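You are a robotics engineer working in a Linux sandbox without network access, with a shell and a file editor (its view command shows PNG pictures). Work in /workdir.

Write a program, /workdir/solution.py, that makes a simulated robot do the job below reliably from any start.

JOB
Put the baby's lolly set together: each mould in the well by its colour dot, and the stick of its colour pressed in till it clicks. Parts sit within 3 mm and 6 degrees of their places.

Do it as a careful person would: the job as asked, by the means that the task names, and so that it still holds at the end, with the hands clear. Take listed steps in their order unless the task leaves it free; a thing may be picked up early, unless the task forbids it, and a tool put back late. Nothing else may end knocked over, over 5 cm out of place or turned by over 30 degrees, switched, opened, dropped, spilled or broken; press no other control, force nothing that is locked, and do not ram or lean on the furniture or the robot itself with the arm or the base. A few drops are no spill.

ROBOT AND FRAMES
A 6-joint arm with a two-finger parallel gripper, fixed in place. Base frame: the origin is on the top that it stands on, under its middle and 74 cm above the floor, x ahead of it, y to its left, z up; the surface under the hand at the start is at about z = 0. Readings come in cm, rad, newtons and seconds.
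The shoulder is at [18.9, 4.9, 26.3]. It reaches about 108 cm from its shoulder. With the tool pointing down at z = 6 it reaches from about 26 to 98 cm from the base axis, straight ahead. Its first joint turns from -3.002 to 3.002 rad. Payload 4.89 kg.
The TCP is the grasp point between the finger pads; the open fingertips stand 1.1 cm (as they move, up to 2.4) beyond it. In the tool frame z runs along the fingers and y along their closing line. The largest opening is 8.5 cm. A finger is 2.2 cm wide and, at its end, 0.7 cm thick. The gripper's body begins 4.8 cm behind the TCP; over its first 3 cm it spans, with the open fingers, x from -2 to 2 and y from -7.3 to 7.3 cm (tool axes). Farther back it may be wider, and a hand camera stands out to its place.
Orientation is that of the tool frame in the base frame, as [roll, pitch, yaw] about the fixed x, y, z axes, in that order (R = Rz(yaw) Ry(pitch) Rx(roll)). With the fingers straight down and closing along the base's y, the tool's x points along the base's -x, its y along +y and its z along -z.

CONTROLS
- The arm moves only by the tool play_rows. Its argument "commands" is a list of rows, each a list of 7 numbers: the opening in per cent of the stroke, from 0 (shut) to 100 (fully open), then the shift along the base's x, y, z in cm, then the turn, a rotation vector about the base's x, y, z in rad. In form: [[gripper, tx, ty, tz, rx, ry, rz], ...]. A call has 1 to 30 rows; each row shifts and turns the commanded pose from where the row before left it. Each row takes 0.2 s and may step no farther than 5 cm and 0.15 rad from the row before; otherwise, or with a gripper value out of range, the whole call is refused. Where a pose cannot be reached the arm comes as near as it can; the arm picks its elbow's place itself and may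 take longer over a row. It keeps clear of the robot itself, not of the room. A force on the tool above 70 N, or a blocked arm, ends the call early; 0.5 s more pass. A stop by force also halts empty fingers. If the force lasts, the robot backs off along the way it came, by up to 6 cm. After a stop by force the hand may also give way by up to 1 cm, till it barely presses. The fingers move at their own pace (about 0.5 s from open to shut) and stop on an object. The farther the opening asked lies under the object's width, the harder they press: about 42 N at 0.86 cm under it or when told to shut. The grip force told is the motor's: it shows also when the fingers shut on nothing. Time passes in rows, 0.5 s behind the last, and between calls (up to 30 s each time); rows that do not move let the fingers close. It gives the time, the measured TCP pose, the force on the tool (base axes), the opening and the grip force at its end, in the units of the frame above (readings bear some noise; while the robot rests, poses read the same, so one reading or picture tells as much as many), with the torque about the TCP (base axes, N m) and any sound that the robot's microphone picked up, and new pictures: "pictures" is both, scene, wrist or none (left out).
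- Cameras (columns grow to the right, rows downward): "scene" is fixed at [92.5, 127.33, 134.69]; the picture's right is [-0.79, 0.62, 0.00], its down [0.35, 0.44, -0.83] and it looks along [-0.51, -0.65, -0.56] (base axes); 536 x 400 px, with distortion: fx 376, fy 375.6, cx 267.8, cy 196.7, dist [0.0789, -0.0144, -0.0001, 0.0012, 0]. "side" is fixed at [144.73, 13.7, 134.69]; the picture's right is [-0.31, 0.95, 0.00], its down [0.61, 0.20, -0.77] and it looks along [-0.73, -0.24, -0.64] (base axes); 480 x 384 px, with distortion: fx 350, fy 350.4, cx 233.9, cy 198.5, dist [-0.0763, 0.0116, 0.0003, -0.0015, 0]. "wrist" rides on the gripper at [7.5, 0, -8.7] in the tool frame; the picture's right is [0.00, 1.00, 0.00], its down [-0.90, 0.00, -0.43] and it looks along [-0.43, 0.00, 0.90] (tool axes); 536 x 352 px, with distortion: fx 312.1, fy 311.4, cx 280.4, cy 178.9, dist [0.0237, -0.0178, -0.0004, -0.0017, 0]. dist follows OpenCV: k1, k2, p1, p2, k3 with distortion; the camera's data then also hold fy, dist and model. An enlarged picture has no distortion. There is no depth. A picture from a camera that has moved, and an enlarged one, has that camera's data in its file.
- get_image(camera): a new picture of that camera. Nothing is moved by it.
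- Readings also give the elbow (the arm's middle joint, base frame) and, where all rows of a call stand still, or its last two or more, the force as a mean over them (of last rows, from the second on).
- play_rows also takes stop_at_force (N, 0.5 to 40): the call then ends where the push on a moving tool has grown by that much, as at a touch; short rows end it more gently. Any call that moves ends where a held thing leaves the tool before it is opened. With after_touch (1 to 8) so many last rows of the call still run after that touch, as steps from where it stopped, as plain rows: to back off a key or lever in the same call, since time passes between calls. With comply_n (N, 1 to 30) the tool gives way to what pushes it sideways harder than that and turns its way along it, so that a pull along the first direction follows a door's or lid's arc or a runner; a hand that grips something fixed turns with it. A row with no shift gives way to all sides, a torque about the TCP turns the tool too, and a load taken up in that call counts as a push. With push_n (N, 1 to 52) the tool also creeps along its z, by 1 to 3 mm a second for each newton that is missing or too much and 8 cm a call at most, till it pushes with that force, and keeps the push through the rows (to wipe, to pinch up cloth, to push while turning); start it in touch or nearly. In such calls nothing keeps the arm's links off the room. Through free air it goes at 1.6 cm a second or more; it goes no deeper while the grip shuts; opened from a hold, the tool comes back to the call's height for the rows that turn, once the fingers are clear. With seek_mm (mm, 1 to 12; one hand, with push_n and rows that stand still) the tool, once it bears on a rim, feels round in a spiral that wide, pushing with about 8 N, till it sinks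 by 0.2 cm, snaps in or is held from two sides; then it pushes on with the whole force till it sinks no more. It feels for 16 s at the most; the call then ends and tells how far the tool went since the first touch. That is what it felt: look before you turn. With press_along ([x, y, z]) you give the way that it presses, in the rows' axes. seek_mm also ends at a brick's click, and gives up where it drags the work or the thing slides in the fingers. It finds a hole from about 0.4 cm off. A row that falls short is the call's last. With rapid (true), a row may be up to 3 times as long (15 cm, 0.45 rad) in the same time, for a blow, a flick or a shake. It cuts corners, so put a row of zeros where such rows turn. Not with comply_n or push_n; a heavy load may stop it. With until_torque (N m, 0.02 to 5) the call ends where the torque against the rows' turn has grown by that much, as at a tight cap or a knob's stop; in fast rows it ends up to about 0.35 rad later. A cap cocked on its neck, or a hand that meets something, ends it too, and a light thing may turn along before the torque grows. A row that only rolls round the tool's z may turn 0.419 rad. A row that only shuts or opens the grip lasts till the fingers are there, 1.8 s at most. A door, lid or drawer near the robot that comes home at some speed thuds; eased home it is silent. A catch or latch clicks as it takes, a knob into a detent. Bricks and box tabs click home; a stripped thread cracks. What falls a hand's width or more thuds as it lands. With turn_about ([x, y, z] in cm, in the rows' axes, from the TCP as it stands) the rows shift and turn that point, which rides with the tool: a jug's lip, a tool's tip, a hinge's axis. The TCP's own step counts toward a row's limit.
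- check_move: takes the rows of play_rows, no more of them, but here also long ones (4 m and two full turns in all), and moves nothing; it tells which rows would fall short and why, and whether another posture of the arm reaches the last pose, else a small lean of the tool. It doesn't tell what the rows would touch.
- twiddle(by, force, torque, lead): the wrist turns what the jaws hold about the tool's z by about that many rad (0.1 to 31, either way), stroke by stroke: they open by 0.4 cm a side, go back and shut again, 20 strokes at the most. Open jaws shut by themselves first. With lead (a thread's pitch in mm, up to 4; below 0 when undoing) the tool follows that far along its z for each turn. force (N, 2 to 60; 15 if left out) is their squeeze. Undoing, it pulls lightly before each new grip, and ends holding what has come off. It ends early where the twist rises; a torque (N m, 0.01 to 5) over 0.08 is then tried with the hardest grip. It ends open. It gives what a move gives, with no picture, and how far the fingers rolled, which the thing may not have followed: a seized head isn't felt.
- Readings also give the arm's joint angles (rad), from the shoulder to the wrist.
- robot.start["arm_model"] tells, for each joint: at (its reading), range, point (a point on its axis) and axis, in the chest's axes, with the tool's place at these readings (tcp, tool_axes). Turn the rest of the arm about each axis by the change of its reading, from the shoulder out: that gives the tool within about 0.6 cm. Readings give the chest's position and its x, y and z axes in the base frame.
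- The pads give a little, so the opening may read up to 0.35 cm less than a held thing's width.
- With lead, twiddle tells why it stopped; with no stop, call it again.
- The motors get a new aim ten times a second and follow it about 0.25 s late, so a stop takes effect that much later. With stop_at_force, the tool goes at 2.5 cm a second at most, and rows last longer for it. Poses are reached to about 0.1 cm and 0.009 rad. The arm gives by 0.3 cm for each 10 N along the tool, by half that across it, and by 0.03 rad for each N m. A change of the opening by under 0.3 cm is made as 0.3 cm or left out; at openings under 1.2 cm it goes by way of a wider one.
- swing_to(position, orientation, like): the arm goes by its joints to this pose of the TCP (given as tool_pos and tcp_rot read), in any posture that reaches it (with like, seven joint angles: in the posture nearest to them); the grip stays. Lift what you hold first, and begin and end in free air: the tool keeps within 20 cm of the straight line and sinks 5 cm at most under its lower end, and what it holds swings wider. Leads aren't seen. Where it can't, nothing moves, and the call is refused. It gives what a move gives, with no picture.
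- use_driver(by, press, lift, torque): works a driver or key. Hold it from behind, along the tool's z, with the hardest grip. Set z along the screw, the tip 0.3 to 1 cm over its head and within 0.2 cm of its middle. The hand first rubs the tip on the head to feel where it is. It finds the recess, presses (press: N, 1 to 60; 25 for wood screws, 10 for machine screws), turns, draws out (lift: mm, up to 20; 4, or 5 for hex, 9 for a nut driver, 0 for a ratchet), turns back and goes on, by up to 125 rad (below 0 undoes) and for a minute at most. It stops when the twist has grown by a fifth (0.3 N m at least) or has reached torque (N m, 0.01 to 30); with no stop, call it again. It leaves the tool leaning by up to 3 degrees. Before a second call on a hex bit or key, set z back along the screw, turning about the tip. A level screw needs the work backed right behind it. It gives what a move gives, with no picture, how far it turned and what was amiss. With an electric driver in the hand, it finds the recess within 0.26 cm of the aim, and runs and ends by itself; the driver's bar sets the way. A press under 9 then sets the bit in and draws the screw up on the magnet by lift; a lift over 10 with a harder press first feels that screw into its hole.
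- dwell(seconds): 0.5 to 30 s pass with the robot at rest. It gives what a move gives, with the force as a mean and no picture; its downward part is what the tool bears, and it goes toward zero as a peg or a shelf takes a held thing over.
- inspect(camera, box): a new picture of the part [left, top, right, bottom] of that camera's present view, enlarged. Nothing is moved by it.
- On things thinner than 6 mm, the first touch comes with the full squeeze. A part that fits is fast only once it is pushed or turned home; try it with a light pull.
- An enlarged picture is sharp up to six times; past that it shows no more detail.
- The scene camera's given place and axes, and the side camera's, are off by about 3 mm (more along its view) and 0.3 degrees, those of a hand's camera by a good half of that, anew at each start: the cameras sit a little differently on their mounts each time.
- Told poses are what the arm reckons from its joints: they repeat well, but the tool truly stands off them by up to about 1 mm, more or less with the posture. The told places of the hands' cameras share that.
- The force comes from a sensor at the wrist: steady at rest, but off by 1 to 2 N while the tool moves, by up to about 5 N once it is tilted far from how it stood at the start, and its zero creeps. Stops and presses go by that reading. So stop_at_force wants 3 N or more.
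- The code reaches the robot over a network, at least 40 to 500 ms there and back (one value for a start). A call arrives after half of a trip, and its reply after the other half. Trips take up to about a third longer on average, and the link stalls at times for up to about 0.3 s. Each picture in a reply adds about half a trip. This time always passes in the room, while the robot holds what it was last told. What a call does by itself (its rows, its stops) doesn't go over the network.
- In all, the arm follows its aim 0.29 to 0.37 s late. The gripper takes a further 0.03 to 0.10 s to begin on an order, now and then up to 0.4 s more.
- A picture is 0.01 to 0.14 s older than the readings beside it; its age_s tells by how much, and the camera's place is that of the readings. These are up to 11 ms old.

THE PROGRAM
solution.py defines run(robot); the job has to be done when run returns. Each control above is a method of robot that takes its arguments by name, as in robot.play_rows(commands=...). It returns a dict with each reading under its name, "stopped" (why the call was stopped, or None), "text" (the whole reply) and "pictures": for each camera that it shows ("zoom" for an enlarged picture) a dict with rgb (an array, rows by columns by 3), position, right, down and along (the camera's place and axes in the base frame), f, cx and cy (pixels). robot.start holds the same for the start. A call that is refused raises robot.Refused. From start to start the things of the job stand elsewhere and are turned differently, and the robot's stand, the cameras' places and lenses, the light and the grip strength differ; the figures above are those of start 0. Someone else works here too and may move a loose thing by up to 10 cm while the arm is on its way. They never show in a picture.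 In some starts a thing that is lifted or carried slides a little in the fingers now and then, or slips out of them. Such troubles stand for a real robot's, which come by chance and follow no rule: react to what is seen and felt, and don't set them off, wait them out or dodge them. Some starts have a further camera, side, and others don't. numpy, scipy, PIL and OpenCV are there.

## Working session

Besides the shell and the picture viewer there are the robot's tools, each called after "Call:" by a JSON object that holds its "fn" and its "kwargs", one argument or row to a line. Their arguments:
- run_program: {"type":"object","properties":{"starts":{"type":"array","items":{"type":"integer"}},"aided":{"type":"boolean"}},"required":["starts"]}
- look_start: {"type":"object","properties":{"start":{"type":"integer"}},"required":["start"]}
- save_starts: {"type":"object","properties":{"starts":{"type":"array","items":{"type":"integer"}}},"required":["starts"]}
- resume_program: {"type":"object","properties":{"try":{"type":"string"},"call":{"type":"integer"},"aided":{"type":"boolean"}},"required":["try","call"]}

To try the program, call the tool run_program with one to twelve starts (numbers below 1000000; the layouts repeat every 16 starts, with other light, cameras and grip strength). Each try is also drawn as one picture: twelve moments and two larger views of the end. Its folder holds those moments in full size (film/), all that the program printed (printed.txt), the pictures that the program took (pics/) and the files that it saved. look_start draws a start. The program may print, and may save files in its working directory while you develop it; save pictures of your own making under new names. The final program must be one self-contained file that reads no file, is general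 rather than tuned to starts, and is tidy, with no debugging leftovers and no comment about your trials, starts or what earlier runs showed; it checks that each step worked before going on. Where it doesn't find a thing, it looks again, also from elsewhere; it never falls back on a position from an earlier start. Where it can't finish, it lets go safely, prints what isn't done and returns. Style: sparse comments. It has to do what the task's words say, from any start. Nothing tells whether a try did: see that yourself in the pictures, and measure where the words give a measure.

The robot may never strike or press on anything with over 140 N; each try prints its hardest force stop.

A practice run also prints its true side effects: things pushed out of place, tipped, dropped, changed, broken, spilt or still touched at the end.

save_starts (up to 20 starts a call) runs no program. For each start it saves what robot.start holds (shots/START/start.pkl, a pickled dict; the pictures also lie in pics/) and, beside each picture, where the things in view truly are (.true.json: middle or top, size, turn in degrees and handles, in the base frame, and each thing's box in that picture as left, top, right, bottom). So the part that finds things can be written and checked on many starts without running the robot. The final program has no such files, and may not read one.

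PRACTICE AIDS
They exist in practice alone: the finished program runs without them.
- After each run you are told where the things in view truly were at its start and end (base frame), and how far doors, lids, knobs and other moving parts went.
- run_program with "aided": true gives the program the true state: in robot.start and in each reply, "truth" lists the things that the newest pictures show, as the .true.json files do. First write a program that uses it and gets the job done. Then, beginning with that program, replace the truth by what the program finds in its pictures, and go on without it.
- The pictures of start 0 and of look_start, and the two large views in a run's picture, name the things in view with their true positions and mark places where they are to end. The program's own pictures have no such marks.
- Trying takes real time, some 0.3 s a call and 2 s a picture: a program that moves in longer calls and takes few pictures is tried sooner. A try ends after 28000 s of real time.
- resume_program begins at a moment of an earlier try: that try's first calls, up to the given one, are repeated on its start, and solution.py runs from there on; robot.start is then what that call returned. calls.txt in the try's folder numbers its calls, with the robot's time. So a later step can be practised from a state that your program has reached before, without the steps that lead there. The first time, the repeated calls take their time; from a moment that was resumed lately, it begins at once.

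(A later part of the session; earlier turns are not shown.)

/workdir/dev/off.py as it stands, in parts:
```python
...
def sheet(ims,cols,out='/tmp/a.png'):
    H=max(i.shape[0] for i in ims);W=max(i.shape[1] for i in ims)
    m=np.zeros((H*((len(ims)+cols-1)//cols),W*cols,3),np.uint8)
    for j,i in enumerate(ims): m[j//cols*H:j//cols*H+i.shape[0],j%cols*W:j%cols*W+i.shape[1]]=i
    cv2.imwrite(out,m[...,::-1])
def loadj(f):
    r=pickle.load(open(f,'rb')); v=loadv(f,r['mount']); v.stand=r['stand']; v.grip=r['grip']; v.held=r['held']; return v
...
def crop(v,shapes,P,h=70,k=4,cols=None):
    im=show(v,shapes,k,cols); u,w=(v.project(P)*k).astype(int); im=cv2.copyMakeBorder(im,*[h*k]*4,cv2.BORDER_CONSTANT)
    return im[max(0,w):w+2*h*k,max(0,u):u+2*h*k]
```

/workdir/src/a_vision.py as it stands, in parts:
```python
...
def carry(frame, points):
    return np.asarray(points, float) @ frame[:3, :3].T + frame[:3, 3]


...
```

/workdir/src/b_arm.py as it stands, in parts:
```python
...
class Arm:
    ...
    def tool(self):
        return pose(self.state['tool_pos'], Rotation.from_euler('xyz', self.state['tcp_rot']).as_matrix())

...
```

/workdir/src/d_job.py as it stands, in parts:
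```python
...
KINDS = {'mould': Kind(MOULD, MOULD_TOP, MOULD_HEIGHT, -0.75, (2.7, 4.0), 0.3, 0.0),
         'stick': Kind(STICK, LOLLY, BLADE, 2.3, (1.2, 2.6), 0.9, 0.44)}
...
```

```bash
cd /workdir; ls runs/011_start0 | head -20; head -150 runs/011_start0/trace.txt | cut -c1-260
```

```text
calls.txt
film
film.png
pics
printed.txt
solution.py
trace.txt
v001.pkl
v002.pkl
v003.pkl
v004.pkl
v005.pkl
v006.pkl
v007.pkl
v008.pkl
v009.pkl
v010.pkl
v011.pkl
v012.pkl
v013.pkl
   1.4 #1 survey<work 3 [32.73 -32.54 41.98] F [-0.1 -0.1 0.0] M [0.00 -0.02 -0.01] w 8.51 0.1 j7 -1.208 
   8.3 #3 travel<overviews 26 [15.17 -52.18 42.01] F [0.2 -0.3 0.1] M [0.09 0.04 0.06] w 1.43 0.1 j7 1.082 
   8.3 #4 LOOK v001 overviews<survey drift [-0.02 0.01 0.01] bearing 10 slant 26
  11.3 #6 travel<overviews 7 [32.50 -45.86 42.02] F [-0.1 -1.2 -0.2] M [0.17 -0.02 0.09] w 1.43 0.0 j7 1.086 
  11.3 #7 LOOK v002 overviews<survey drift [-0.00 0.03 0.01] bearing 30 slant 25
  14.5 #9 travel<overviews 7 [46.58 -34.02 41.99] F [-1.1 -0.8 -0.4] M [0.12 -0.15 0.00] w 1.43 0.0 j7 1.091 
  14.5 #10 LOOK v003 overviews<survey drift [-0.01 0.03 -0.01] bearing 50 slant 25
  17.6 #12 travel<overviews 7 [55.76 -18.09 41.95] F [-1.2 -0.7 0.3] M [0.06 -0.16 -0.04] w 1.43 0.0 j7 1.082 
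  17.6 #13 LOOK v004 overviews<survey drift [-0.03 0.03 -0.03] bearing 70 slant 25
  20.6 #15 travel<overviews 7 [59.05 -0.01 41.95] F [-1.3 -0.8 -0.4] M [0.10 -0.18 -0.09] w 1.43 0.1 j7 1.089 
  20.6 #16 LOOK v005 overviews<survey drift [0.03 -0.01 -0.03] bearing 90 slant 25
  23.9 #18 travel<overviews 7 [55.80 18.15 41.99] F [-1.0 -1.0 -0.3] M [0.12 -0.14 -0.11] w 1.43 0.2 j7 1.086 
  23.9 #19 LOOK v006 overviews<survey drift [-0.00 0.02 -0.01] bearing 110 slant 25
  23.9      find red mould 0.92 [83.04 -28.96 3.00] yaw 17.9 tilt 0.1 | err [-0.16 0.04 -0.50] yaw 7.9 true tilt 0
  23.9      find red mould 0.65 [15.45 -37.30 3.32] yaw -82.6 tilt 0.0 | err [-67.75 -8.30 -0.18] yaw 87.4 true tilt 0
  23.9      find red stick 0.99 [15.74 -37.58 5.12] yaw 84.3 tilt 0.0 | err [-0.06 0.12 0.02] yaw 0.3 true tilt 0
  23.9      find red stick 0.50 [81.78 -28.67 4.92] yaw 35.5 tilt 0.0 | err [65.98 9.03 -0.18] yaw -48.5 true tilt 0
  23.9      find yellow mould 0.84 [70.59 -22.03 3.05] yaw 8.8 tilt 0.1 | err [-0.21 0.07 -0.45] yaw -1.2 true tilt 0
  23.9      find yellow mould 0.44 [17.44 -21.25 3.80] yaw 88.0 tilt 0.0 | err [-53.36 0.85 0.30] yaw 78.0 true tilt 0
  23.9      find yellow stick 0.95 [17.50 -21.38 4.98] yaw 81.7 tilt 0.0 | err [-0.10 0.22 -0.12] yaw -2.3 true tilt 0
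  23.9      find yellow stick 0.60 [70.02 -21.87 4.77] yaw 40.8 tilt 0.0 | err [52.42 -0.27 -0.33] yaw -43.2 true tilt 0
  23.9      find green mould 0.86 [81.23 -20.06 3.22] yaw 20.1 tilt 0.0 | err [-0.37 0.04 -0.28] yaw 10.1 true tilt 0
  23.9      find green mould 0.61 [16.09 -31.85 3.23] yaw -82.9 tilt 0.0 | err [-65.51 -11.75 -0.27] yaw 87.1 true tilt 0
  23.9      find green stick 0.98 [16.34 -32.12 4.86] yaw 84.9 tilt 0.0 | err [-0.06 0.18 -0.24] yaw 0.9 true tilt 0
  23.9      find green stick 0.73 [80.15 -19.82 5.09] yaw 69.8 tilt 0.0 | err [63.75 12.48 -0.01] yaw -14.2 true tilt 0
  23.9      find blue mould 0.88 [72.18 -30.86 3.01] yaw 19.0 tilt 0.1 | err [-0.22 0.04 -0.49] yaw 9.0 true tilt 0
  23.9      find blue mould 0.44 [18.05 -15.92 4.05] yaw 59.5 tilt 0.0 | err [-54.35 14.98 0.55] yaw 49.5 true tilt 0
  23.9      find blue stick 0.95 [18.13 -16.02 4.98] yaw 83.0 tilt 0.0 | err [-0.07 0.18 -0.12] yaw -1.0 true tilt 0
  23.9      find blue stick 0.62 [71.58 -30.60 5.03] yaw 39.1 tilt 0.0 | err [53.38 -14.40 -0.07] yaw -44.9 true tilt 0
  23.9      find purple mould 0.91 [76.84 -25.50 3.03] yaw 17.1 tilt 0.1 | err [-0.16 -0.00 -0.47] yaw 7.1 true tilt 0
  23.9      find purple mould 0.61 [16.53 -26.44 3.29] yaw 111.0 tilt 0.0 | err [-60.47 -0.94 -0.21] yaw -79.0 true tilt 0
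  23.9      find purple stick 0.89 [16.93 -26.75 4.88] yaw 82.8 tilt 0.0 | err [-0.07 0.25 -0.22] yaw -1.2 true tilt 0
  23.9      find purple stick 0.60 [76.17 -25.30 4.94] yaw 53.0 tilt 0.0 | err [59.17 1.70 -0.16] yaw -31.0 true tilt 0
  31.8 #22 travel<calibrate 15 [46.62 -28.42 26.17] F [-0.8 0.2 0.2] M [-0.04 -0.10 -0.06] w 1.43 0.0 j7 0.522 
  31.8 #23 LOOK v007 calibrate<work drift [0.03 -0.06 -0.00] bearing 90 slant 25
  36.4 #26 travel<calibrate 13 [51.18 -21.57 23.09] F [-0.6 -0.6 0.3] M [0.04 -0.11 -0.06] w 1.43 0.0 j7 -0.374 
  36.4 #27 LOOK v008 calibrate<work drift [0.01 0.00 0.01] bearing 164 slant 17
  41.0 #30 travel<calibrate 14 [46.50 -14.75 18.85] F [0.6 -0.6 0.0] M [0.10 0.09 -0.02] w 1.43 0.0 j7 1.052 
  41.0 #31 LOOK v009 calibrate<work drift [-0.04 -0.02 0.04] bearing 90 slant 20
  45.6 #34 travel<calibrate 13 [43.97 -21.29 23.47] F [-0.2 -0.1 -1.0] M [0.04 -0.06 0.01] w 1.43 0.0 j7 1.833 
  45.6 #35 LOOK v010 calibrate<work drift [0.01 0.02 0.01] bearing 21 slant 12
  50.0 #38 travel<calibrate 12 [46.57 -23.95 14.46] F [-0.8 -0.5 -0.1] M [0.06 -0.13 -0.02] w 1.43 0.1 j7 0.67 
  50.0 #39 LOOK v011 calibrate<work drift [-0.00 0.00 -0.02] bearing 90 slant 12
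  50.0      stand True 5 [46.68 -23.45 3.60] -0.04 shift [0.117 -0.048 -0.002] mount [0.03 -0.01 -0.26]
  54.8 #43 travel<pick 12 [82.99 -28.92 16.51] F [-0.6 0.4 -0.2] M [-0.06 -0.09 0.00] w 4.75 0.1 j7 0.74 
  54.8 #44 LOOK v012 pick<fit_in drift [-0.02 0.03 0.00] bearing 108 slant 0
  54.8      fit remeasure<pick red mould score 0.86 [83.27 -28.98 3.37] yaw 9.9 tilt 0.1 | err [0.07 0.02 -0.13] yaw -0.1 true tilt 0 moved [0.431 0.139]
  58.4 #45 pick<fit_in 11 [83.30 -29.04 11.35] F [-0.5 0.1 0.4] M [-0.01 -0.07 -0.01] w 4.75 0.1 j7 0.874 
  58.4 #46 LOOK v013 pick<fit_in drift [0.03 -0.05 -0.01] bearing 100 slant 0
  58.4      fit remeasure<pick red mould score 0.87 [83.25 -28.93 3.57] yaw 9.8 tilt 0.1 | err [0.05 0.07 0.07] yaw -0.2 true tilt 0 moved [0.210 0.003]
  61.6 #47 pick<fit_in 9 [83.30 -28.95 7.10] F [-0.6 -0.1 -0.1] M [0.01 -0.09 0.01] w 4.75 0.0 j7 0.876 
  61.6 #48 LOOK v014 pick<fit_in drift [0.04 -0.02 0.02] bearing 100 slant 0
  61.6      fit remeasure<pick red mould score 0.93 [83.24 -28.91 3.57] yaw 9.8 tilt 0.1 | err [0.04 0.09 0.07] yaw -0.2 true tilt 0 moved [0.027 0.001]
  63.3 #49 pick<fit_in 1 [83.24 -28.90 7.10] F [-0.1 -0.1 0.2] M [0.01 -0.02 0.01] w 4.75 0.1 j7 0.876 
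  65.3 #50 pick<fit_in 3 [83.21 -28.88 7.09] F [-0.2 -0.2 0.2] M [0.03 -0.03 0.00] w 2.64 20.2 j7 0.876 
  68.0 #51 deliver<fit_in 9 [83.20 -28.90 19.07] F [-0.5 -0.4 -0.4] M [0.06 -0.08 0.00] w 2.64 19.8 j7 0.876 
  71.3 #53 travel<see_stand 10 [52.49 -22.47 19.23] F [0.2 -0.9 -0.1] M [0.13 0.02 0.00] w 2.64 20.1 j7 0.822 
  71.3 #54 LOOK v015 see_stand<deliver drift [0.01 0.03 -0.01] bearing 90 slant 6
  71.3      stand True 5 [46.69 -23.42 3.60] -0.03 shift [0.007 0.032 0.000] mount [0.03 -0.01 -0.26]
  74.1 #57 travel<deliver 4 [58.30 -24.22 19.10] F [-0.6 -0.5 0.0] M [0.06 -0.09 0.00] w 2.64 19.7 j7 0.901 
  74.1 #58 LOOK v016 deliver<fit_in drift [0.01 0.00 0.00] bearing 90 slant 0
  74.1      stand True 4 [46.68 -23.43 3.60] -0.03 shift [-0.007 -0.013 -0.000] mount [0.03 -0.01 -0.26]
  74.1      fit check_grip<deliver red mould score 0.95 [58.33 -24.26 15.60] yaw -0.5 tilt 0.3 | err [0.03 0.04 0.10] yaw -0.5 true tilt 0 moved [0.045 0.012]
  74.1          prior [58.32 -24.22 15.60] yaw 0.0 tilt 0.3 | err [0.02 0.08 0.10] yaw 0.0 true tilt 0 slide [-0.028 0.035 0.005 0.005 -0.005 0.009]
  78.7 #59 seat<deliver 16 [58.27 -24.30 11.58] F [-0.5 -0.3 1.0] M [0.05 -0.08 0.02] w 2.64 20.4 j7 0.899 
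  78.7 #60 LOOK v017 seat<deliver drift [-0.01 -0.06 -0.02] bearing 90 slant 0
  78.7      stand True 3 [46.69 -23.44 3.60] -0.05 shift [0.008 -0.011 -0.000] mount [0.03 -0.01 -0.26]
  78.7      fit check_grip<seat red mould score 0.98 [58.31 -24.31 8.07] yaw -0.1 tilt 0.1 | err [0.01 0.09 0.07] yaw -0.1 true tilt 0 moved [0.035 0.005]
  78.7          prior [58.29 -24.30 8.08] yaw 0.0 tilt 0.3 | err [-0.01 0.10 0.08] yaw 0.0 true tilt 0 slide [-0.006 0.034 0.006 0.003 -0.003 0.001]
  80.5 #61 seat<deliver 2 [58.28 -24.29 11.20] F [-0.1 -0.3 0.7] M [0.05 -0.03 0.01] w 2.64 20.4 j7 0.899 
  84.8 #62 seat<deliver 18 [58.26 -24.32 7.47] F [0.0 -0.5 1.2] M [0.04 -0.01 0.02] w 2.64 20.1 j7 0.899 stopped in row 18: the force on the tool changed by as much as was asked; the commanded pose now lies on the row's line, as far along as the tool got
  86.5 #63 let_go<set_down 3 [58.26 -24.32 7.47] F [-0.3 -0.3 0.9] M [0.04 -0.03 0.01] w 3.37 0.2 j7 0.899 
  88.5 #64 set_down<seat 5 [58.23 -24.29 14.46] F [-0.1 -0.2 0.1] M [0.04 -0.02 0.00] w 3.37 0.1 j7 0.899 
  88.5 #65 LOOK v018 fit_in<work drift [0.00 0.03 -0.01] bearing 90 slant 0
  88.5      fit remeasure<inspect red mould score 0.97 [58.32 -24.39 3.91] yaw -0.9 tilt 0.0 | err [0.02 0.01 0.01] yaw -0.9 true tilt 0 moved [0.135 0.015]
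  88.5 #66 check choose_grasp<pick 10 would fall short: row 6, 7, 8, 9, 10 (row 6: the arm would meet the robot's body; short by 7.2 cm and 0.209 rad; no clear posture reaches the last pose from here; it does with the tool turned by [-0.1
  88.5 #67 check choose_grasp<pick 11 would fall short: row 6, 7, 8, 9, 10, 11 (row 6: the arm would meet the robot's body; short by 1.3 cm and 0.035 rad; no clear posture reaches the last pose from here; it does with the tool turned by [
  88.5 #68 check choose_grasp<pick 11 would fall short: row 6, 7, 8, 9, 10, 11 (row 6: the arm would meet the robot's body; short by 4.4 cm and 0.105 rad; no clear posture reaches the last pose from here; it does with the tool turned by [
  95.0 #72 travel<pick 16 [20.44 -38.03 18.01] F [-0.5 0.0 -0.2] M [-0.03 -0.04 -0.05] w 3.37 0.0 j7 1.977 
  95.0 #73 LOOK v019 pick<fit_in drift [0.01 0.01 -0.01] bearing -6 slant 25
  95.0      fit remeasure<pick red stick score 0.99 [15.72 -37.63 4.98] yaw 82.9 tilt 0.0 | err [-0.08 0.07 -0.12] yaw -1.1 true tilt 0 moved [0.155 0.025]
  98.8 #74 pick<fit_in 12 [18.10 -37.90 12.93] F [-0.8 -0.3 0.4] M [0.00 -0.14 -0.07] w 3.37 0.1 j7 1.939 
  98.8 #75 LOOK v020 pick<fit_in drift [0.01 0.02 0.02] bearing -7 slant 25
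  98.8      fit remeasure<pick red stick score 0.98 [15.70 -37.64 5.00] yaw 83.4 tilt 0.0 | err [-0.10 0.06 -0.10] yaw -0.6 true tilt 0 moved [0.026 0.009]
 102.0 #76 pick<fit_in 9 [16.17 -37.67 8.89] F [-0.2 -0.2 0.6] M [-0.02 -0.05 -0.06] w 3.37 0.0 j7 1.892 
 102.0 #77 LOOK v021 pick<fit_in drift [-0.01 0.02 0.03] bearing -7 slant 25
 102.0      fit remeasure<pick red stick score 0.98 [15.69 -37.64 5.02] yaw 83.3 tilt 0.0 | err [-0.11 0.06 -0.08] yaw -0.7 true tilt 0 moved [0.033 0.001]
 103.6 #78 pick<fit_in 1 [16.17 -37.66 8.88] F [0.0 0.0 0.6] M [-0.05 -0.03 -0.04] w 3.37 0.0 j7 1.892 
 105.3 #79 pick<fit_in 3 [16.17 -37.66 8.89] F [-0.6 -0.2 1.0] M [-0.02 -0.10 -0.05] w 1.21 31.3 j7 1.892 
 107.9 #80 deliver<fit_in 8 [16.19 -37.63 20.38] F [-0.6 -0.6 0.4] M [0.03 -0.12 -0.10] w 1.21 30.7 j7 1.892 
 112.3 #82 travel<see_stand 16 [52.50 -22.49 19.72] F [-0.9 -0.5 -0.2] M [0.06 -0.13 0.00] w 1.21 31.3 j7 0.822 
 112.3 #83 LOOK v022 see_stand<deliver drift [0.01 0.01 -0.02] bearing 90 slant 6
 112.3      stand True 5 [46.67 -23.44 3.60] -0.07 shift [-0.018 0.008 -0.000] mount [0.03 -0.01 -0.26]
 115.8 #86 travel<deliver 7 [58.34 -23.71 20.49] F [0.6 0.3 0.0] M [-0.02 0.11 -0.05] w 1.21 30.8 j7 1.03 
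 115.8 #87 LOOK v023 deliver<fit_in drift [0.05 0.04 0.03] bearing 90 slant 25
 115.8      stand False 0 [46.67 -23.44 3.60] -0.07 shift [0.000 0.000 0.000] mount [0.03 -0.01 -0.26]
 115.8      fit check_grip<deliver red stick score 0.95 [58.36 -24.01 16.67] yaw -179.6 tilt 2.8 | err [0.06 0.09 -0.03] yaw 0.4 true tilt 0 moved [0.155 0.048]
 115.8          prior [58.34 -24.19 16.65] yaw 179.7 tilt 0.1 | err [0.04 -0.09 -0.05] yaw -0.3 true tilt 0 slide [0.128 0.022 -0.086 0.002 0.046 -0.014]
 119.2 #88 deliver<fit_in 10 [58.25 -23.78 15.89] F [0.6 0.4 0.1] M [-0.01 0.10 -0.04] w 1.21 31.1 j7 1.047 
 121.7 #89 deliver<fit_in 8 [58.25 -23.79 13.12] F [0.1 -0.2 1.2] M [0.07 0.01 0.00] w 1.21 30.9 j7 1.047 
 123.5 #90 press<deliver 4 [58.25 -23.78 12.67] F [0.5 0.0 1.5] M [0.01 0.09 -0.04] w 1.21 31.4 j7 1.047 
 125.3 #91 press<deliver 4 [58.27 -23.77 12.30] F [0.4 0.2 3.7] M [-0.02 0.17 -0.05] w 1.21 31.0 j7 1.047 
 127.1 #92 press<deliver 4 [58.28 -23.78 11.92] F [-0.2 0.3 5.0] M [-0.07 0.13 -0.04] w 1.21 30.6 j7 1.049 
 128.8 #93 press<deliver 4 [58.28 -23.78 11.43] F [-0.7 -0.1 5.1] M [-0.01 0.07 -0.01] w 1.21 31.2 j7 1.049 
 130.6 #94 press<deliver 4 [58.29 -23.78 10.97] F [-0.1 -0.2 5.5] M [0.05 0.19 -0.07] w 1.21 31.2 j7 1.049 
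 132.0 #95 press<deliver 2 [58.34 -23.77 10.83] F [-0.5 -0.2 5.9] M [0.09 0.11 -0.03] w 1.21 31.1 j7 1.049 
 133.4 #96 press<deliver 2 [58.30 -23.79 10.62] F [1.6 1.0 6.0] M [0.10 0.03 -0.02] w 1.21 30.8 j7 1.047 
 134.8 #97 press<deliver 2 [58.30 -23.79 10.39] F [0.5 -0.4 5.9] M [0.07 0.08 -0.04] w 1.21 30.6 j7 1.049 
 136.1 #98 press<deliver 2 [58.30 -23.76 10.31] F [0.3 0.1 8.7] M [0.09 0.18 -0.06] w 1.21 30.9 j7 1.049 heard: snap
 137.3 #99 press<deliver 1 [58.28 -23.79 10.32] F [1.1 0.1 1.8] M [0.07 0.08 -0.05] w 1.21 31.1 j7 1.047 
 139.0 #100 let_go<set_down 3 [58.27 -23.78 10.24] F [0.8 0.2 0.9] M [0.07 0.11 -0.05] w 1.87 0.1 j7 1.047 
 141.0 #101 set_down<press 5 [58.21 -20.54 16.51] F [0.3 0.1 -0.4] M [-0.01 0.06 -0.03] w 1.87 0.1 j7 1.107 
 141.0 #102 LOOK v024 fit_in<work drift [-0.01 -0.02 -0.00] bearing 89 slant 28
 141.0      fit remeasure<inspect red stick score 0.99 [58.30 -24.33 6.51] yaw -1.1 tilt 0.0 | err [-0.00 0.07 -0.09] yaw -0.1 true tilt 2 moved [0.083 0.018]
 144.7 #106 travel<pick 6 [70.50 -22.02 16.48] F [-0.6 0.3 -0.6] M [-0.06 -0.10 0.02] w 4.69 0.1 j7 0.89 
 144.7 #107 LOOK v025 pick<fit_in drift [-0.05 0.00 -0.05] bearing 99 slant 0
 144.7      fit remeasure<pick yellow mould score 0.97 [70.84 -22.14 3.24] yaw 10.5 tilt 0.1 | err [0.04 -0.04 -0.26] yaw 0.5 true tilt 0 moved [0.333 0.029]
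 148.3 #108 pick<fit_in 11 [70.87 -22.14 11.21] F [-0.4 0.5 0.4] M [-0.09 -0.07 0.01] w 4.69 0.0 j7 0.866 
 148.3 #109 LOOK v026 pick<fit_in drift [0.03 -0.01 -0.02] bearing 100 slant 0
 148.3      fit remeasure<pick yellow mould score 0.98 [70.83 -22.12 3.34] yaw 10.4 tilt 0.1 | err [0.03 -0.02 -0.16] yaw 0.4 true tilt 0 moved [0.098 0.001]
 151.5 #110 pick<fit_in 9 [70.85 -22.13 6.86] F [-0.4 0.3 0.6] M [-0.04 -0.07 0.02] w 4.69 0.1 j7 0.866 
 151.5 #111 LOOK v027 pick<fit_in drift [0.01 -0.01 0.02] bearing 100 slant 0
 151.5      fit remeasure<pick yellow mould score 0.98 [70.83 -22.09 3.44] yaw 10.6 tilt 0.1 | err [0.03 0.01 -0.06] yaw 0.6 true tilt 0 moved [0.109 0.004]
 153.1 #112 pick<fit_in 1 [70.83 -22.11 6.92] F [-0.3 -0.3 0.7] M [0.05 -0.04 0.00] w 4.69 0.0 j7 0.859 
 155.1 #113 pick<fit_in 3 [70.81 -22.09 6.94] F [-0.6 -0.2 0.7] M [0.04 -0.09 0.00] w 2.64 20.1 j7 0.859 
 157.8 #114 deliver<fit_in 9 [70.80 -22.09 19.04] F [-0.5 -0.2 -0.2] M [0.02 -0.09 0.00] w 2.64 19.7 j7 0.859 
 160.4 #116 travel<see_stand 7 [52.44 -22.46 19.19] F [-0.3 -0.3 0.2] M [0.04 -0.04 0.00] w 2.64 19.9 j7 0.82 
 160.4 #117 LOOK v028 see_stand<deliver drift [-0.02 0.03 -0.03] bearing 90 slant 6
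 160.4      stand True 5 [46.70 -23.44 3.60] -0.03 shift [0.025 -0.007 0.001] mount [0.03 -0.01 -0.26]
 163.0 #120 travel<deliver 3 [52.52 -24.30 19.14] F [-0.2 0.3 0.3] M [-0.04 -0.01 0.02] w 2.64 19.8 j7 0.833 
 163.0 #121 LOOK v029 deliver<fit_in drift [0.02 -0.04 0.03] bearing 90 slant 0
 163.0      stand True 5 [46.68 -23.44 3.60] -0.04 shift [-0.012 -0.002 -0.000] mount [0.03 -0.01 -0.26]
 163.0      fit check_grip<deliver yellow mould score 0.98 [52.58 -24.37 15.59] yaw -2.3 tilt 0.7 | err [0.08 -0.07 -0.11] yaw -1.3 true tilt 0 moved [0.067 0.041]
 163.0          prior [52.51 -24.31 15.64] yaw -0.1 tilt 0.1 | err [0.01 -0.01 -0.06] yaw 0.9 true tilt 0 slide [-0.037 0.032 0.046 -0.011 -0.007 0.039]
 167.4 #122 seat<deliver 15 [52.44 -24.24 11.67] F [-0.3 0.1 0.1] M [-0.02 -0.06 0.01] w 2.64 20.1 j7 0.791 
 167.4 #123 LOOK v030 seat<deliver drift [-0.02 -0.02 0.02] bearing 92 slant 1
 167.4      stand True 4 [46.71 -23.46 3.60] -0.02 shift [0.027 -0.016 0.000] mount [0.03 -0.01 -0.26]
 167.4      fit check_grip<seat yellow mould score 0.94 [52.45 -24.26 8.16] yaw -1.2 tilt 0.2 | err [0.05 -0.06 -0.14] yaw -3.2 true tilt 1 moved [0.041 0.025]
 167.4          prior [52.47 -24.28 8.12] yaw 0.2 tilt 0.1 | err [0.07 -0.08 -0.18] yaw -1.8 true tilt 1 slide [0.022 -0.006 -0.034 0.003 -0.000 0.025]
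 169.2 #124 seat<deliver 2 [52.45 -24.26 11.23] F [-0.3 0.1 0.2] M [-0.01 -0.05 0.03] w 2.64 19.6 j7 0.763 
 173.5 #125 seat<deliver 18 [52.50 -24.29 7.35] F [-0.5 -0.4 1.4] M [-0.01 -0.12 0.01] w 2.64 19.7 j7 0.763 stopped in row 18: the force on the tool changed by as much as was asked; the commanded pose now lies on the row's line, as far along as the tool got
 175.3 #126 let_go<set_down 3 [52.50 -24.29 7.35] F [-0.8 -0.4 0.5] M [0.03 -0.11 0.01] w 3.37 0.0 j7 0.763 
 177.3 #127 set_down<seat 5 [52.54 -24.30 14.36] F [-0.7 -0.8 -0.2] M [0.11 -0.10 -0.01] w 3.37 0.0 j7 0.763 
 177.3 #128 LOOK v031 fit_in<work drift [0.00 0.05 0.01] bearing 94 slant 1
 177.3      fit remeasure<inspect yellow mould score 0.98 [52.48 -24.20 3.89] yaw 2.1 tilt 0.0 | err [-0.02 -0.00 -0.01] yaw -0.9 true tilt 0 moved [0.072 0.037]
 183.4 #132 travel<pick 17 [22.19 -22.01 17.89] F [-0.6 -0.4 0.6] M [0.00 -0.11 -0.08] w 3.37 0.1 j7 2.22 
 183.4 #133 LOOK v032 pick<fit_in drift [0.02 0.04 0.00] bearing -9 slant 25
 183.4      fit remeasure<pick yellow stick score 0.98 [17.55 -21.53 4.99] yaw 83.5 tilt 0.0 | err [-0.05 0.07 -0.11] yaw -0.5 true tilt 0 moved [0.157 0.031]
 187.0 #134 pick<fit_in 11 [19.92 -21.85 12.95] F [-0.9 -0.1 0.8] M [-0.03 -0.15 -0.05] w 3.37 0.1 j7 2.124 
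 187.0 #135 LOOK v033 pick<fit_in drift [0.00 -0.03 0.03] bearing -7 slant 25
```

View /workdir/runs/011_start0/film.png

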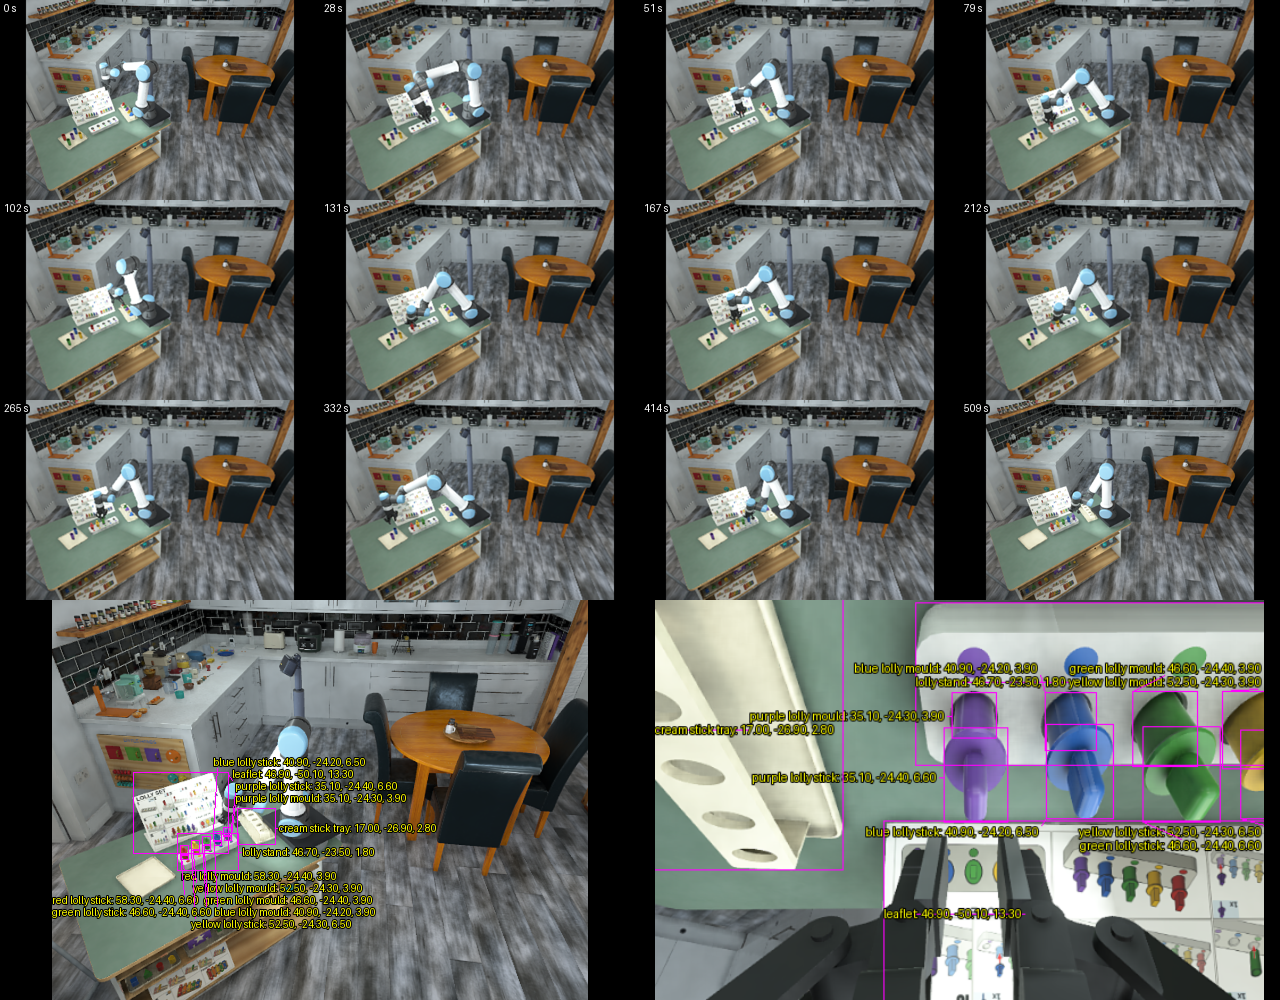

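```bash
cd /workdir; ls -la --time-style=full-iso runs/011_start0 | sed -n 2,14p; grep -n "MOVED\|!!!!\|heard\|cpu\|stopped" runs/011_start0/trace.txt | cut -c1-220; grep -n "fit " runs/011_start0/trace.txt | cut -c1-200 | tail -50
```

```text
drwxr-xr-x  4 agent agent    4096 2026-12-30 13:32:28.580079625 +0000 .
drwxr-xr-x 18 agent agent    4096 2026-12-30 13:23:29.812059934 +0000 ..
-rw-r--r--  1 agent agent    7592 1970-01-01 00:00:00.000000000 +0000 calls.txt
drwxr-xr-x  2 agent agent    4096 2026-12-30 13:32:28.528079624 +0000 film
-rw-r--r--  1 agent agent 1649377 1970-01-01 00:00:00.000000000 +0000 film.png
drwxr-xr-x  2 agent agent    4096 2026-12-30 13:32:12.786531066 +0000 pics
-rw-r--r--  1 agent agent      49 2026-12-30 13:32:14.144079098 +0000 printed.txt
-rw-r--r--  1 agent agent   52382 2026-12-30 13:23:29.819815707 +0000 solution.py
-rw-r--r--  1 agent agent   45366 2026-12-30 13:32:14.144079098 +0000 trace.txt
-rw-r--r--  1 agent agent  569329 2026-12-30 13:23:35.573126934 +0000 v001.pkl
-rw-r--r--  1 agent agent  569462 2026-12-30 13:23:37.612060219 +0000 v002.pkl
-rw-r--r--  1 agent agent  569463 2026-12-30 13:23:39.864901689 +0000 v003.pkl
-rw-r--r--  1 agent agent  569340 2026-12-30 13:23:42.133875253 +0000 v004.pkl
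71:  84.8 #62 seat<deliver 18 [58.26 -24.32 7.47] F [0.0 -0.5 1.2] M [0.04 -0.01 0.02] w 2.64 20.1 j7 0.899 stopped in row 18: the force on the tool changed by as much as was asked; the commanded pose now lies on the row
109: 136.1 #98 press<deliver 2 [58.30 -23.76 10.31] F [0.3 0.1 8.7] M [0.09 0.18 -0.06] w 1.21 30.9 j7 1.049 heard: snap
141: 173.5 #125 seat<deliver 18 [52.50 -24.29 7.35] F [-0.5 -0.4 1.4] M [-0.01 -0.12 0.01] w 2.64 19.7 j7 0.763 stopped in row 18: the force on the tool changed by as much as was asked; the commanded pose now lies on the
181: 231.6 #163 press<deliver 2 [52.62 -23.75 10.02] F [-1.4 0.5 27.3] M [0.29 0.22 -0.05] w 1.21 31.6 j7 0.955 heard: snap
213: 271.0 #190 seat<deliver 18 [46.67 -24.22 7.47] F [-0.1 -0.5 0.9] M [0.03 -0.04 0.01] w 2.64 20.1 j7 0.73 stopped in row 18: the force on the tool changed by as much as was asked; the commanded pose now lies on the r
249: 322.4 #224 press<deliver 2 [46.77 -23.48 10.60] F [-0.4 1.3 11.1] M [0.20 0.11 -0.02] w 1.21 30.9 j7 0.845 heard: snap
283: 361.8 #251 seat<deliver 18 [40.83 -24.35 7.42] F [-0.3 -0.4 1.0] M [0.00 -0.05 0.02] w 2.64 16.7 j7 0.627 stopped in row 17: the force on the tool changed by as much as was asked; the commanded pose now lies on the 
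318: 412.3 #284 press<deliver 2 [40.83 -23.61 10.34] F [0.4 -1.0 6.8] M [0.09 0.06 0.00] w 1.21 30.1 j7 0.763 heard: snap
350: 452.5 #311 seat<deliver 18 [35.11 -24.23 7.16] F [-0.3 0.5 0.9] M [-0.09 -0.07 0.00] w 2.64 19.5 j7 0.48 stopped in row 18: the force on the tool changed by as much as was asked; the commanded pose now lies on the r
387: 501.2 #344 press<deliver 2 [35.06 -23.87 10.70] F [0.3 0.1 2.0] M [0.04 0.03 -0.01] w 1.21 32.2 j7 0.661 heard: snap
395: 508.8 !!!! The lolly set is put together.
396: 508.8 cpu 9.3
87: 102.0      fit remeasure<pick red stick score 0.98 [15.69 -37.64 5.02] yaw 83.3 tilt 0.0 | err [-0.11 0.06 -0.08] yaw -0.7 true tilt 0 moved [0.033 0.001]
97: 115.8      fit check_grip<deliver red stick score 0.95 [58.36 -24.01 16.67] yaw -179.6 tilt 2.8 | err [0.06 0.09 -0.03] yaw 0.4 true tilt 0 moved [0.155 0.048]
114: 141.0      fit remeasure<inspect red stick score 0.99 [58.30 -24.33 6.51] yaw -1.1 tilt 0.0 | err [-0.00 0.07 -0.09] yaw -0.1 true tilt 2 moved [0.083 0.018]
117: 144.7      fit remeasure<pick yellow mould score 0.97 [70.84 -22.14 3.24] yaw 10.5 tilt 0.1 | err [0.04 -0.04 -0.26] yaw 0.5 true tilt 0 moved [0.333 0.029]
120: 148.3      fit remeasure<pick yellow mould score 0.98 [70.83 -22.12 3.34] yaw 10.4 tilt 0.1 | err [0.03 -0.02 -0.16] yaw 0.4 true tilt 0 moved [0.098 0.001]
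123: 151.5      fit remeasure<pick yellow mould score 0.98 [70.83 -22.09 3.44] yaw 10.6 tilt 0.1 | err [0.03 0.01 -0.06] yaw 0.6 true tilt 0 moved [0.109 0.004]
133: 163.0      fit check_grip<deliver yellow mould score 0.98 [52.58 -24.37 15.59] yaw -2.3 tilt 0.7 | err [0.08 -0.07 -0.11] yaw -1.3 true tilt 0 moved [0.067 0.041]
138: 167.4      fit check_grip<seat yellow mould score 0.94 [52.45 -24.26 8.16] yaw -1.2 tilt 0.2 | err [0.05 -0.06 -0.14] yaw -3.2 true tilt 1 moved [0.041 0.025]
145: 177.3      fit remeasure<inspect yellow mould score 0.98 [52.48 -24.20 3.89] yaw 2.1 tilt 0.0 | err [-0.02 -0.00 -0.01] yaw -0.9 true tilt 0 moved [0.072 0.037]
148: 183.4      fit remeasure<pick yellow stick score 0.98 [17.55 -21.53 4.99] yaw 83.5 tilt 0.0 | err [-0.05 0.07 -0.11] yaw -0.5 true tilt 0 moved [0.157 0.031]
151: 187.0      fit remeasure<pick yellow stick score 0.98 [17.57 -21.53 5.05] yaw 83.5 tilt 0.0 | err [-0.03 0.07 -0.05] yaw -0.5 true tilt 0 moved [0.064 0.000]
154: 190.2      fit remeasure<pick yellow stick score 0.97 [17.45 -21.53 5.02] yaw 83.8 tilt 0.1 | err [-0.15 0.07 -0.08] yaw -0.2 true tilt 0 moved [0.120 0.006]
164: 204.1      fit check_grip<deliver yellow stick score 0.86 [52.49 -23.89 16.61] yaw 178.2 tilt 5.9 | err [-0.01 0.21 -0.09] yaw -1.8 true tilt 0 moved [0.309 0.106]
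186: 236.4      fit remeasure<inspect yellow stick score 0.94 [52.56 -24.26 6.50] yaw 0.7 tilt 0.0 | err [0.06 0.04 -0.00] yaw -1.3 true tilt 0 moved [0.095 0.014]
189: 241.0      fit remeasure<pick green mould score 0.90 [81.65 -20.14 3.38] yaw 10.7 tilt 0.0 | err [0.05 -0.04 -0.12] yaw 0.7 true tilt 0 moved [0.463 0.163]
192: 244.6      fit remeasure<pick green mould score 0.94 [81.64 -20.09 3.51] yaw 10.2 tilt 0.0 | err [0.04 0.01 0.01] yaw 0.2 true tilt 0 moved [0.137 0.009]
195: 247.8      fit remeasure<pick green mould score 0.98 [81.64 -20.06 3.59] yaw 10.0 tilt 0.0 | err [0.04 0.04 0.09] yaw -0.0 true tilt 0 moved [0.085 0.003]
205: 260.3      fit check_grip<deliver green mould score 0.98 [46.75 -24.32 15.52] yaw -1.4 tilt 0.1 | err [0.05 -0.02 -0.08] yaw -1.4 true tilt 1 moved [0.162 0.025]
210: 264.7      fit check_grip<seat green mould score 0.96 [46.61 -24.25 8.09] yaw -1.8 tilt 0.1 | err [0.01 -0.05 -0.11] yaw -2.8 true tilt 1 moved [0.054 0.025]
217: 274.5      fit remeasure<inspect green mould score 0.99 [46.63 -24.22 3.90] yaw -0.3 tilt 0.0 | err [0.03 0.08 -0.00] yaw -1.3 true tilt 0 moved [0.083 0.005]
220: 280.0      fit remeasure<pick green stick score 0.98 [16.34 -32.26 5.01] yaw 82.5 tilt 0.0 | err [-0.06 0.04 -0.09] yaw -1.5 true tilt 0 moved [0.200 0.042]
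223: 283.6      fit remeasure<pick green stick score 0.98 [16.37 -32.28 5.08] yaw 83.0 tilt 0.0 | err [-0.03 0.02 -0.02] yaw -1.0 true tilt 0 moved [0.084 0.008]
226: 286.7      fit remeasure<pick green stick score 0.97 [16.35 -32.28 5.05] yaw 83.4 tilt 0.0 | err [-0.05 0.02 -0.05] yaw -0.6 true tilt 0 moved [0.039 0.007]
236: 300.8      fit check_grip<deliver green stick score 0.80 [46.73 -24.26 16.35] yaw 177.2 tilt 3.0 | err [0.03 0.14 -0.15] yaw -2.8 true tilt 2 moved [0.326 0.071]
254: 327.2      fit remeasure<inspect green stick score 0.91 [46.68 -24.39 6.51] yaw 3.1 tilt 0.0 | err [0.08 0.01 -0.09] yaw 0.1 true tilt 4 moved [0.154 0.055]
257: 331.6      fit remeasure<pick blue mould score 0.84 [72.45 -31.01 3.23] yaw 10.0 tilt 0.1 | err [0.05 -0.11 -0.27] yaw -0.0 true tilt 0 moved [0.385 0.158]
258: 331.6      fit remeasure<pick blue mould score 0.89 [72.58 -31.22 3.12] yaw 9.4 tilt 3.7 | err [0.18 -0.32 -0.38] yaw -0.6 true tilt 0 moved [0.363 0.181]
261: 335.3      fit remeasure<pick blue mould score 0.84 [72.45 -30.95 3.45] yaw 10.1 tilt 0.1 | err [0.05 -0.05 -0.05] yaw 0.1 true tilt 0 moved [0.226 0.003]
262: 335.3      fit remeasure<pick blue mould score 0.90 [72.48 -31.14 3.34] yaw 10.3 tilt 2.7 | err [0.08 -0.24 -0.16] yaw 0.3 true tilt 0 moved [0.100 0.046]
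265: 338.5      fit remeasure<pick blue mould score 0.90 [72.42 -30.88 3.58] yaw 10.2 tilt 0.1 | err [0.02 0.02 0.08] yaw 0.2 true tilt 0 moved [0.150 0.001]
275: 350.9      fit check_grip<deliver blue mould score 0.98 [40.91 -24.21 15.70] yaw -0.8 tilt 0.6 | err [0.01 0.09 0.10] yaw -0.8 true tilt 1 moved [0.103 0.019]
280: 355.6      fit check_grip<seat blue mould score 0.96 [40.91 -24.19 8.19] yaw -0.4 tilt 0.4 | err [0.01 0.11 0.19] yaw -0.4 true tilt 1 moved [0.166 0.010]
287: 365.6      fit remeasure<inspect blue mould score 0.95 [40.85 -24.33 3.90] yaw -0.5 tilt 0.0 | err [0.05 -0.03 0.00] yaw -1.5 true tilt 0 moved [0.090 0.009]
290: 371.2      fit remeasure<pick blue stick score 0.97 [18.11 -16.17 4.97] yaw 82.8 tilt 0.0 | err [-0.09 0.03 -0.13] yaw -1.2 true tilt 0 moved [0.154 0.005]
293: 375.1      fit remeasure<pick blue stick score 0.97 [18.18 -16.18 5.05] yaw 83.4 tilt 0.0 | err [-0.02 0.02 -0.05] yaw -0.6 true tilt 0 moved [0.103 0.010]
296: 378.3      fit remeasure<pick blue stick score 0.98 [18.16 -16.18 5.05] yaw 83.5 tilt 0.1 | err [-0.04 0.02 -0.05] yaw -0.5 true tilt 0 moved [0.021 0.003]
306: 392.1      fit check_grip<deliver blue stick score 0.91 [40.87 -24.20 16.50] yaw 178.8 tilt 1.6 | err [-0.03 -0.00 -0.10] yaw -1.2 true tilt 0 moved [0.074 0.040]
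323: 417.3      fit remeasure<inspect blue stick score 0.98 [40.96 -24.15 6.51] yaw 1.6 tilt 0.0 | err [0.06 0.05 0.01] yaw 0.6 true tilt 1 moved [0.108 0.029]
326: 422.1      fit remeasure<pick purple mould score 0.90 [77.05 -25.57 3.29] yaw 10.5 tilt 0.1 | err [0.05 -0.07 -0.21] yaw 0.5 true tilt 0 moved [0.337 0.116]
329: 425.8      fit remeasure<pick purple mould score 0.95 [77.04 -25.51 3.47] yaw 10.7 tilt 0.1 | err [0.04 -0.01 -0.03] yaw 0.7 true tilt 0 moved [0.194 0.004]
332: 429.0      fit remeasure<pick purple mould score 0.96 [77.02 -25.45 3.57] yaw 10.2 tilt 0.1 | err [0.02 0.05 0.07] yaw 0.2 true tilt 0 moved [0.117 0.009]
342: 441.8      fit check_grip<deliver purple mould score 0.97 [35.11 -24.28 15.93] yaw -1.0 tilt 0.2 | err [0.01 0.12 0.13] yaw -1.0 true tilt 0 moved [0.331 0.016]
347: 446.4      fit check_grip<seat purple mould score 0.98 [35.08 -24.29 8.06] yaw -1.5 tilt 0.3 | err [-0.02 0.11 -0.04] yaw -2.5 true tilt 0 moved [0.121 0.027]
354: 456.3      fit remeasure<inspect purple mould score 0.96 [35.08 -24.28 3.91] yaw 1.0 tilt 0.0 | err [0.08 0.02 0.01] yaw -1.0 true tilt 0 moved [0.046 0.019]
357: 461.9      fit remeasure<pick purple stick score 0.98 [16.91 -26.87 4.94] yaw 83.1 tilt 0.0 | err [-0.09 0.03 -0.16] yaw -0.9 true tilt 0 moved [0.130 0.005]
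360: 465.6      fit remeasure<pick purple stick score 0.98 [16.93 -26.94 5.03] yaw 83.1 tilt 0.0 | err [-0.07 -0.04 -0.07] yaw -0.9 true tilt 0 moved [0.124 0.000]
363: 468.8      fit remeasure<pick purple stick score 0.98 [16.90 -26.90 5.03] yaw 83.9 tilt 0.0 | err [-0.10 0.00 -0.07] yaw -0.1 true tilt 0 moved [0.057 0.014]
373: 482.9      fit check_grip<deliver purple stick score 0.87 [35.10 -23.86 16.68] yaw -179.8 tilt 5.9 | err [0.00 0.34 -0.02] yaw 0.2 true tilt 0 moved [0.355 0.105]
378: 485.1      fit check_grip<deliver purple stick score 0.97 [35.05 -24.43 16.59] yaw 179.5 tilt 4.4 | err [0.05 0.07 -0.01] yaw -0.5 true tilt 6 moved [0.170 0.076]
392: 506.1      fit remeasure<inspect purple stick score 0.95 [35.17 -24.40 6.51] yaw -1.0 tilt 0.0 | err [0.07 -0.00 -0.09] yaw -1.0 true tilt 3 moved [0.181 0.018]
```

```bash
cd /workdir; grep -n "LOOK" runs/011_start0/trace.txt | grep "deliver<fit_in" | grep -v "see_stand\|seat<" | cut -c1-120
cat > dev/t4.py <<'EOF'
exec(open('/workdir/dev/off.py').read())
D=sys.argv[1]; ims=[]
for n in sys.argv[2:]:
    v=loadj(f'{D}/v{int(n):03d}.pkl'); c,k=v.held.split()
    T=v.tool@v.grip
    ims.append(crop(v,[(KINDS[k].body,T)],carry(T,[0,0,-1]),h=75,k=4,cols=[c]))
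sheet(ims,3)
EOF
python3 dev/t4.py runs/011_start0 23 36 49 62 75 76
```

```text
61:  74.1 #58 LOOK v016 deliver<fit_in drift [0.01 0.00 0.00] bearing 90 slant 0
95: 115.8 #87 LOOK v023 deliver<fit_in drift [0.05 0.04 0.03] bearing 90 slant 25
131: 163.0 #121 LOOK v029 deliver<fit_in drift [0.02 -0.04 0.03] bearing 90 slant 0
162: 204.1 #147 LOOK v036 deliver<fit_in drift [0.01 0.00 -0.02] bearing 90 slant 25
203: 260.3 #186 LOOK v042 deliver<fit_in drift [0.01 0.02 0.03] bearing 90 slant 0
234: 300.8 #212 LOOK v049 deliver<fit_in drift [0.02 -0.00 0.05] bearing 90 slant 25
273: 350.9 #247 LOOK v055 deliver<fit_in drift [0.01 -0.01 0.03] bearing 90 slant 0
304: 392.1 #273 LOOK v062 deliver<fit_in drift [-0.03 0.01 -0.02] bearing 90 slant 25
340: 441.8 #307 LOOK v068 deliver<fit_in drift [-0.00 -0.05 0.00] bearing 90 slant 0
371: 482.9 #333 LOOK v075 deliver<fit_in drift [-0.02 -0.01 0.01] bearing 90 slant 25
376: 485.1 #336 LOOK v076 deliver<fit_in drift [-0.01 0.01 0.02] bearing 90 slant 31
```

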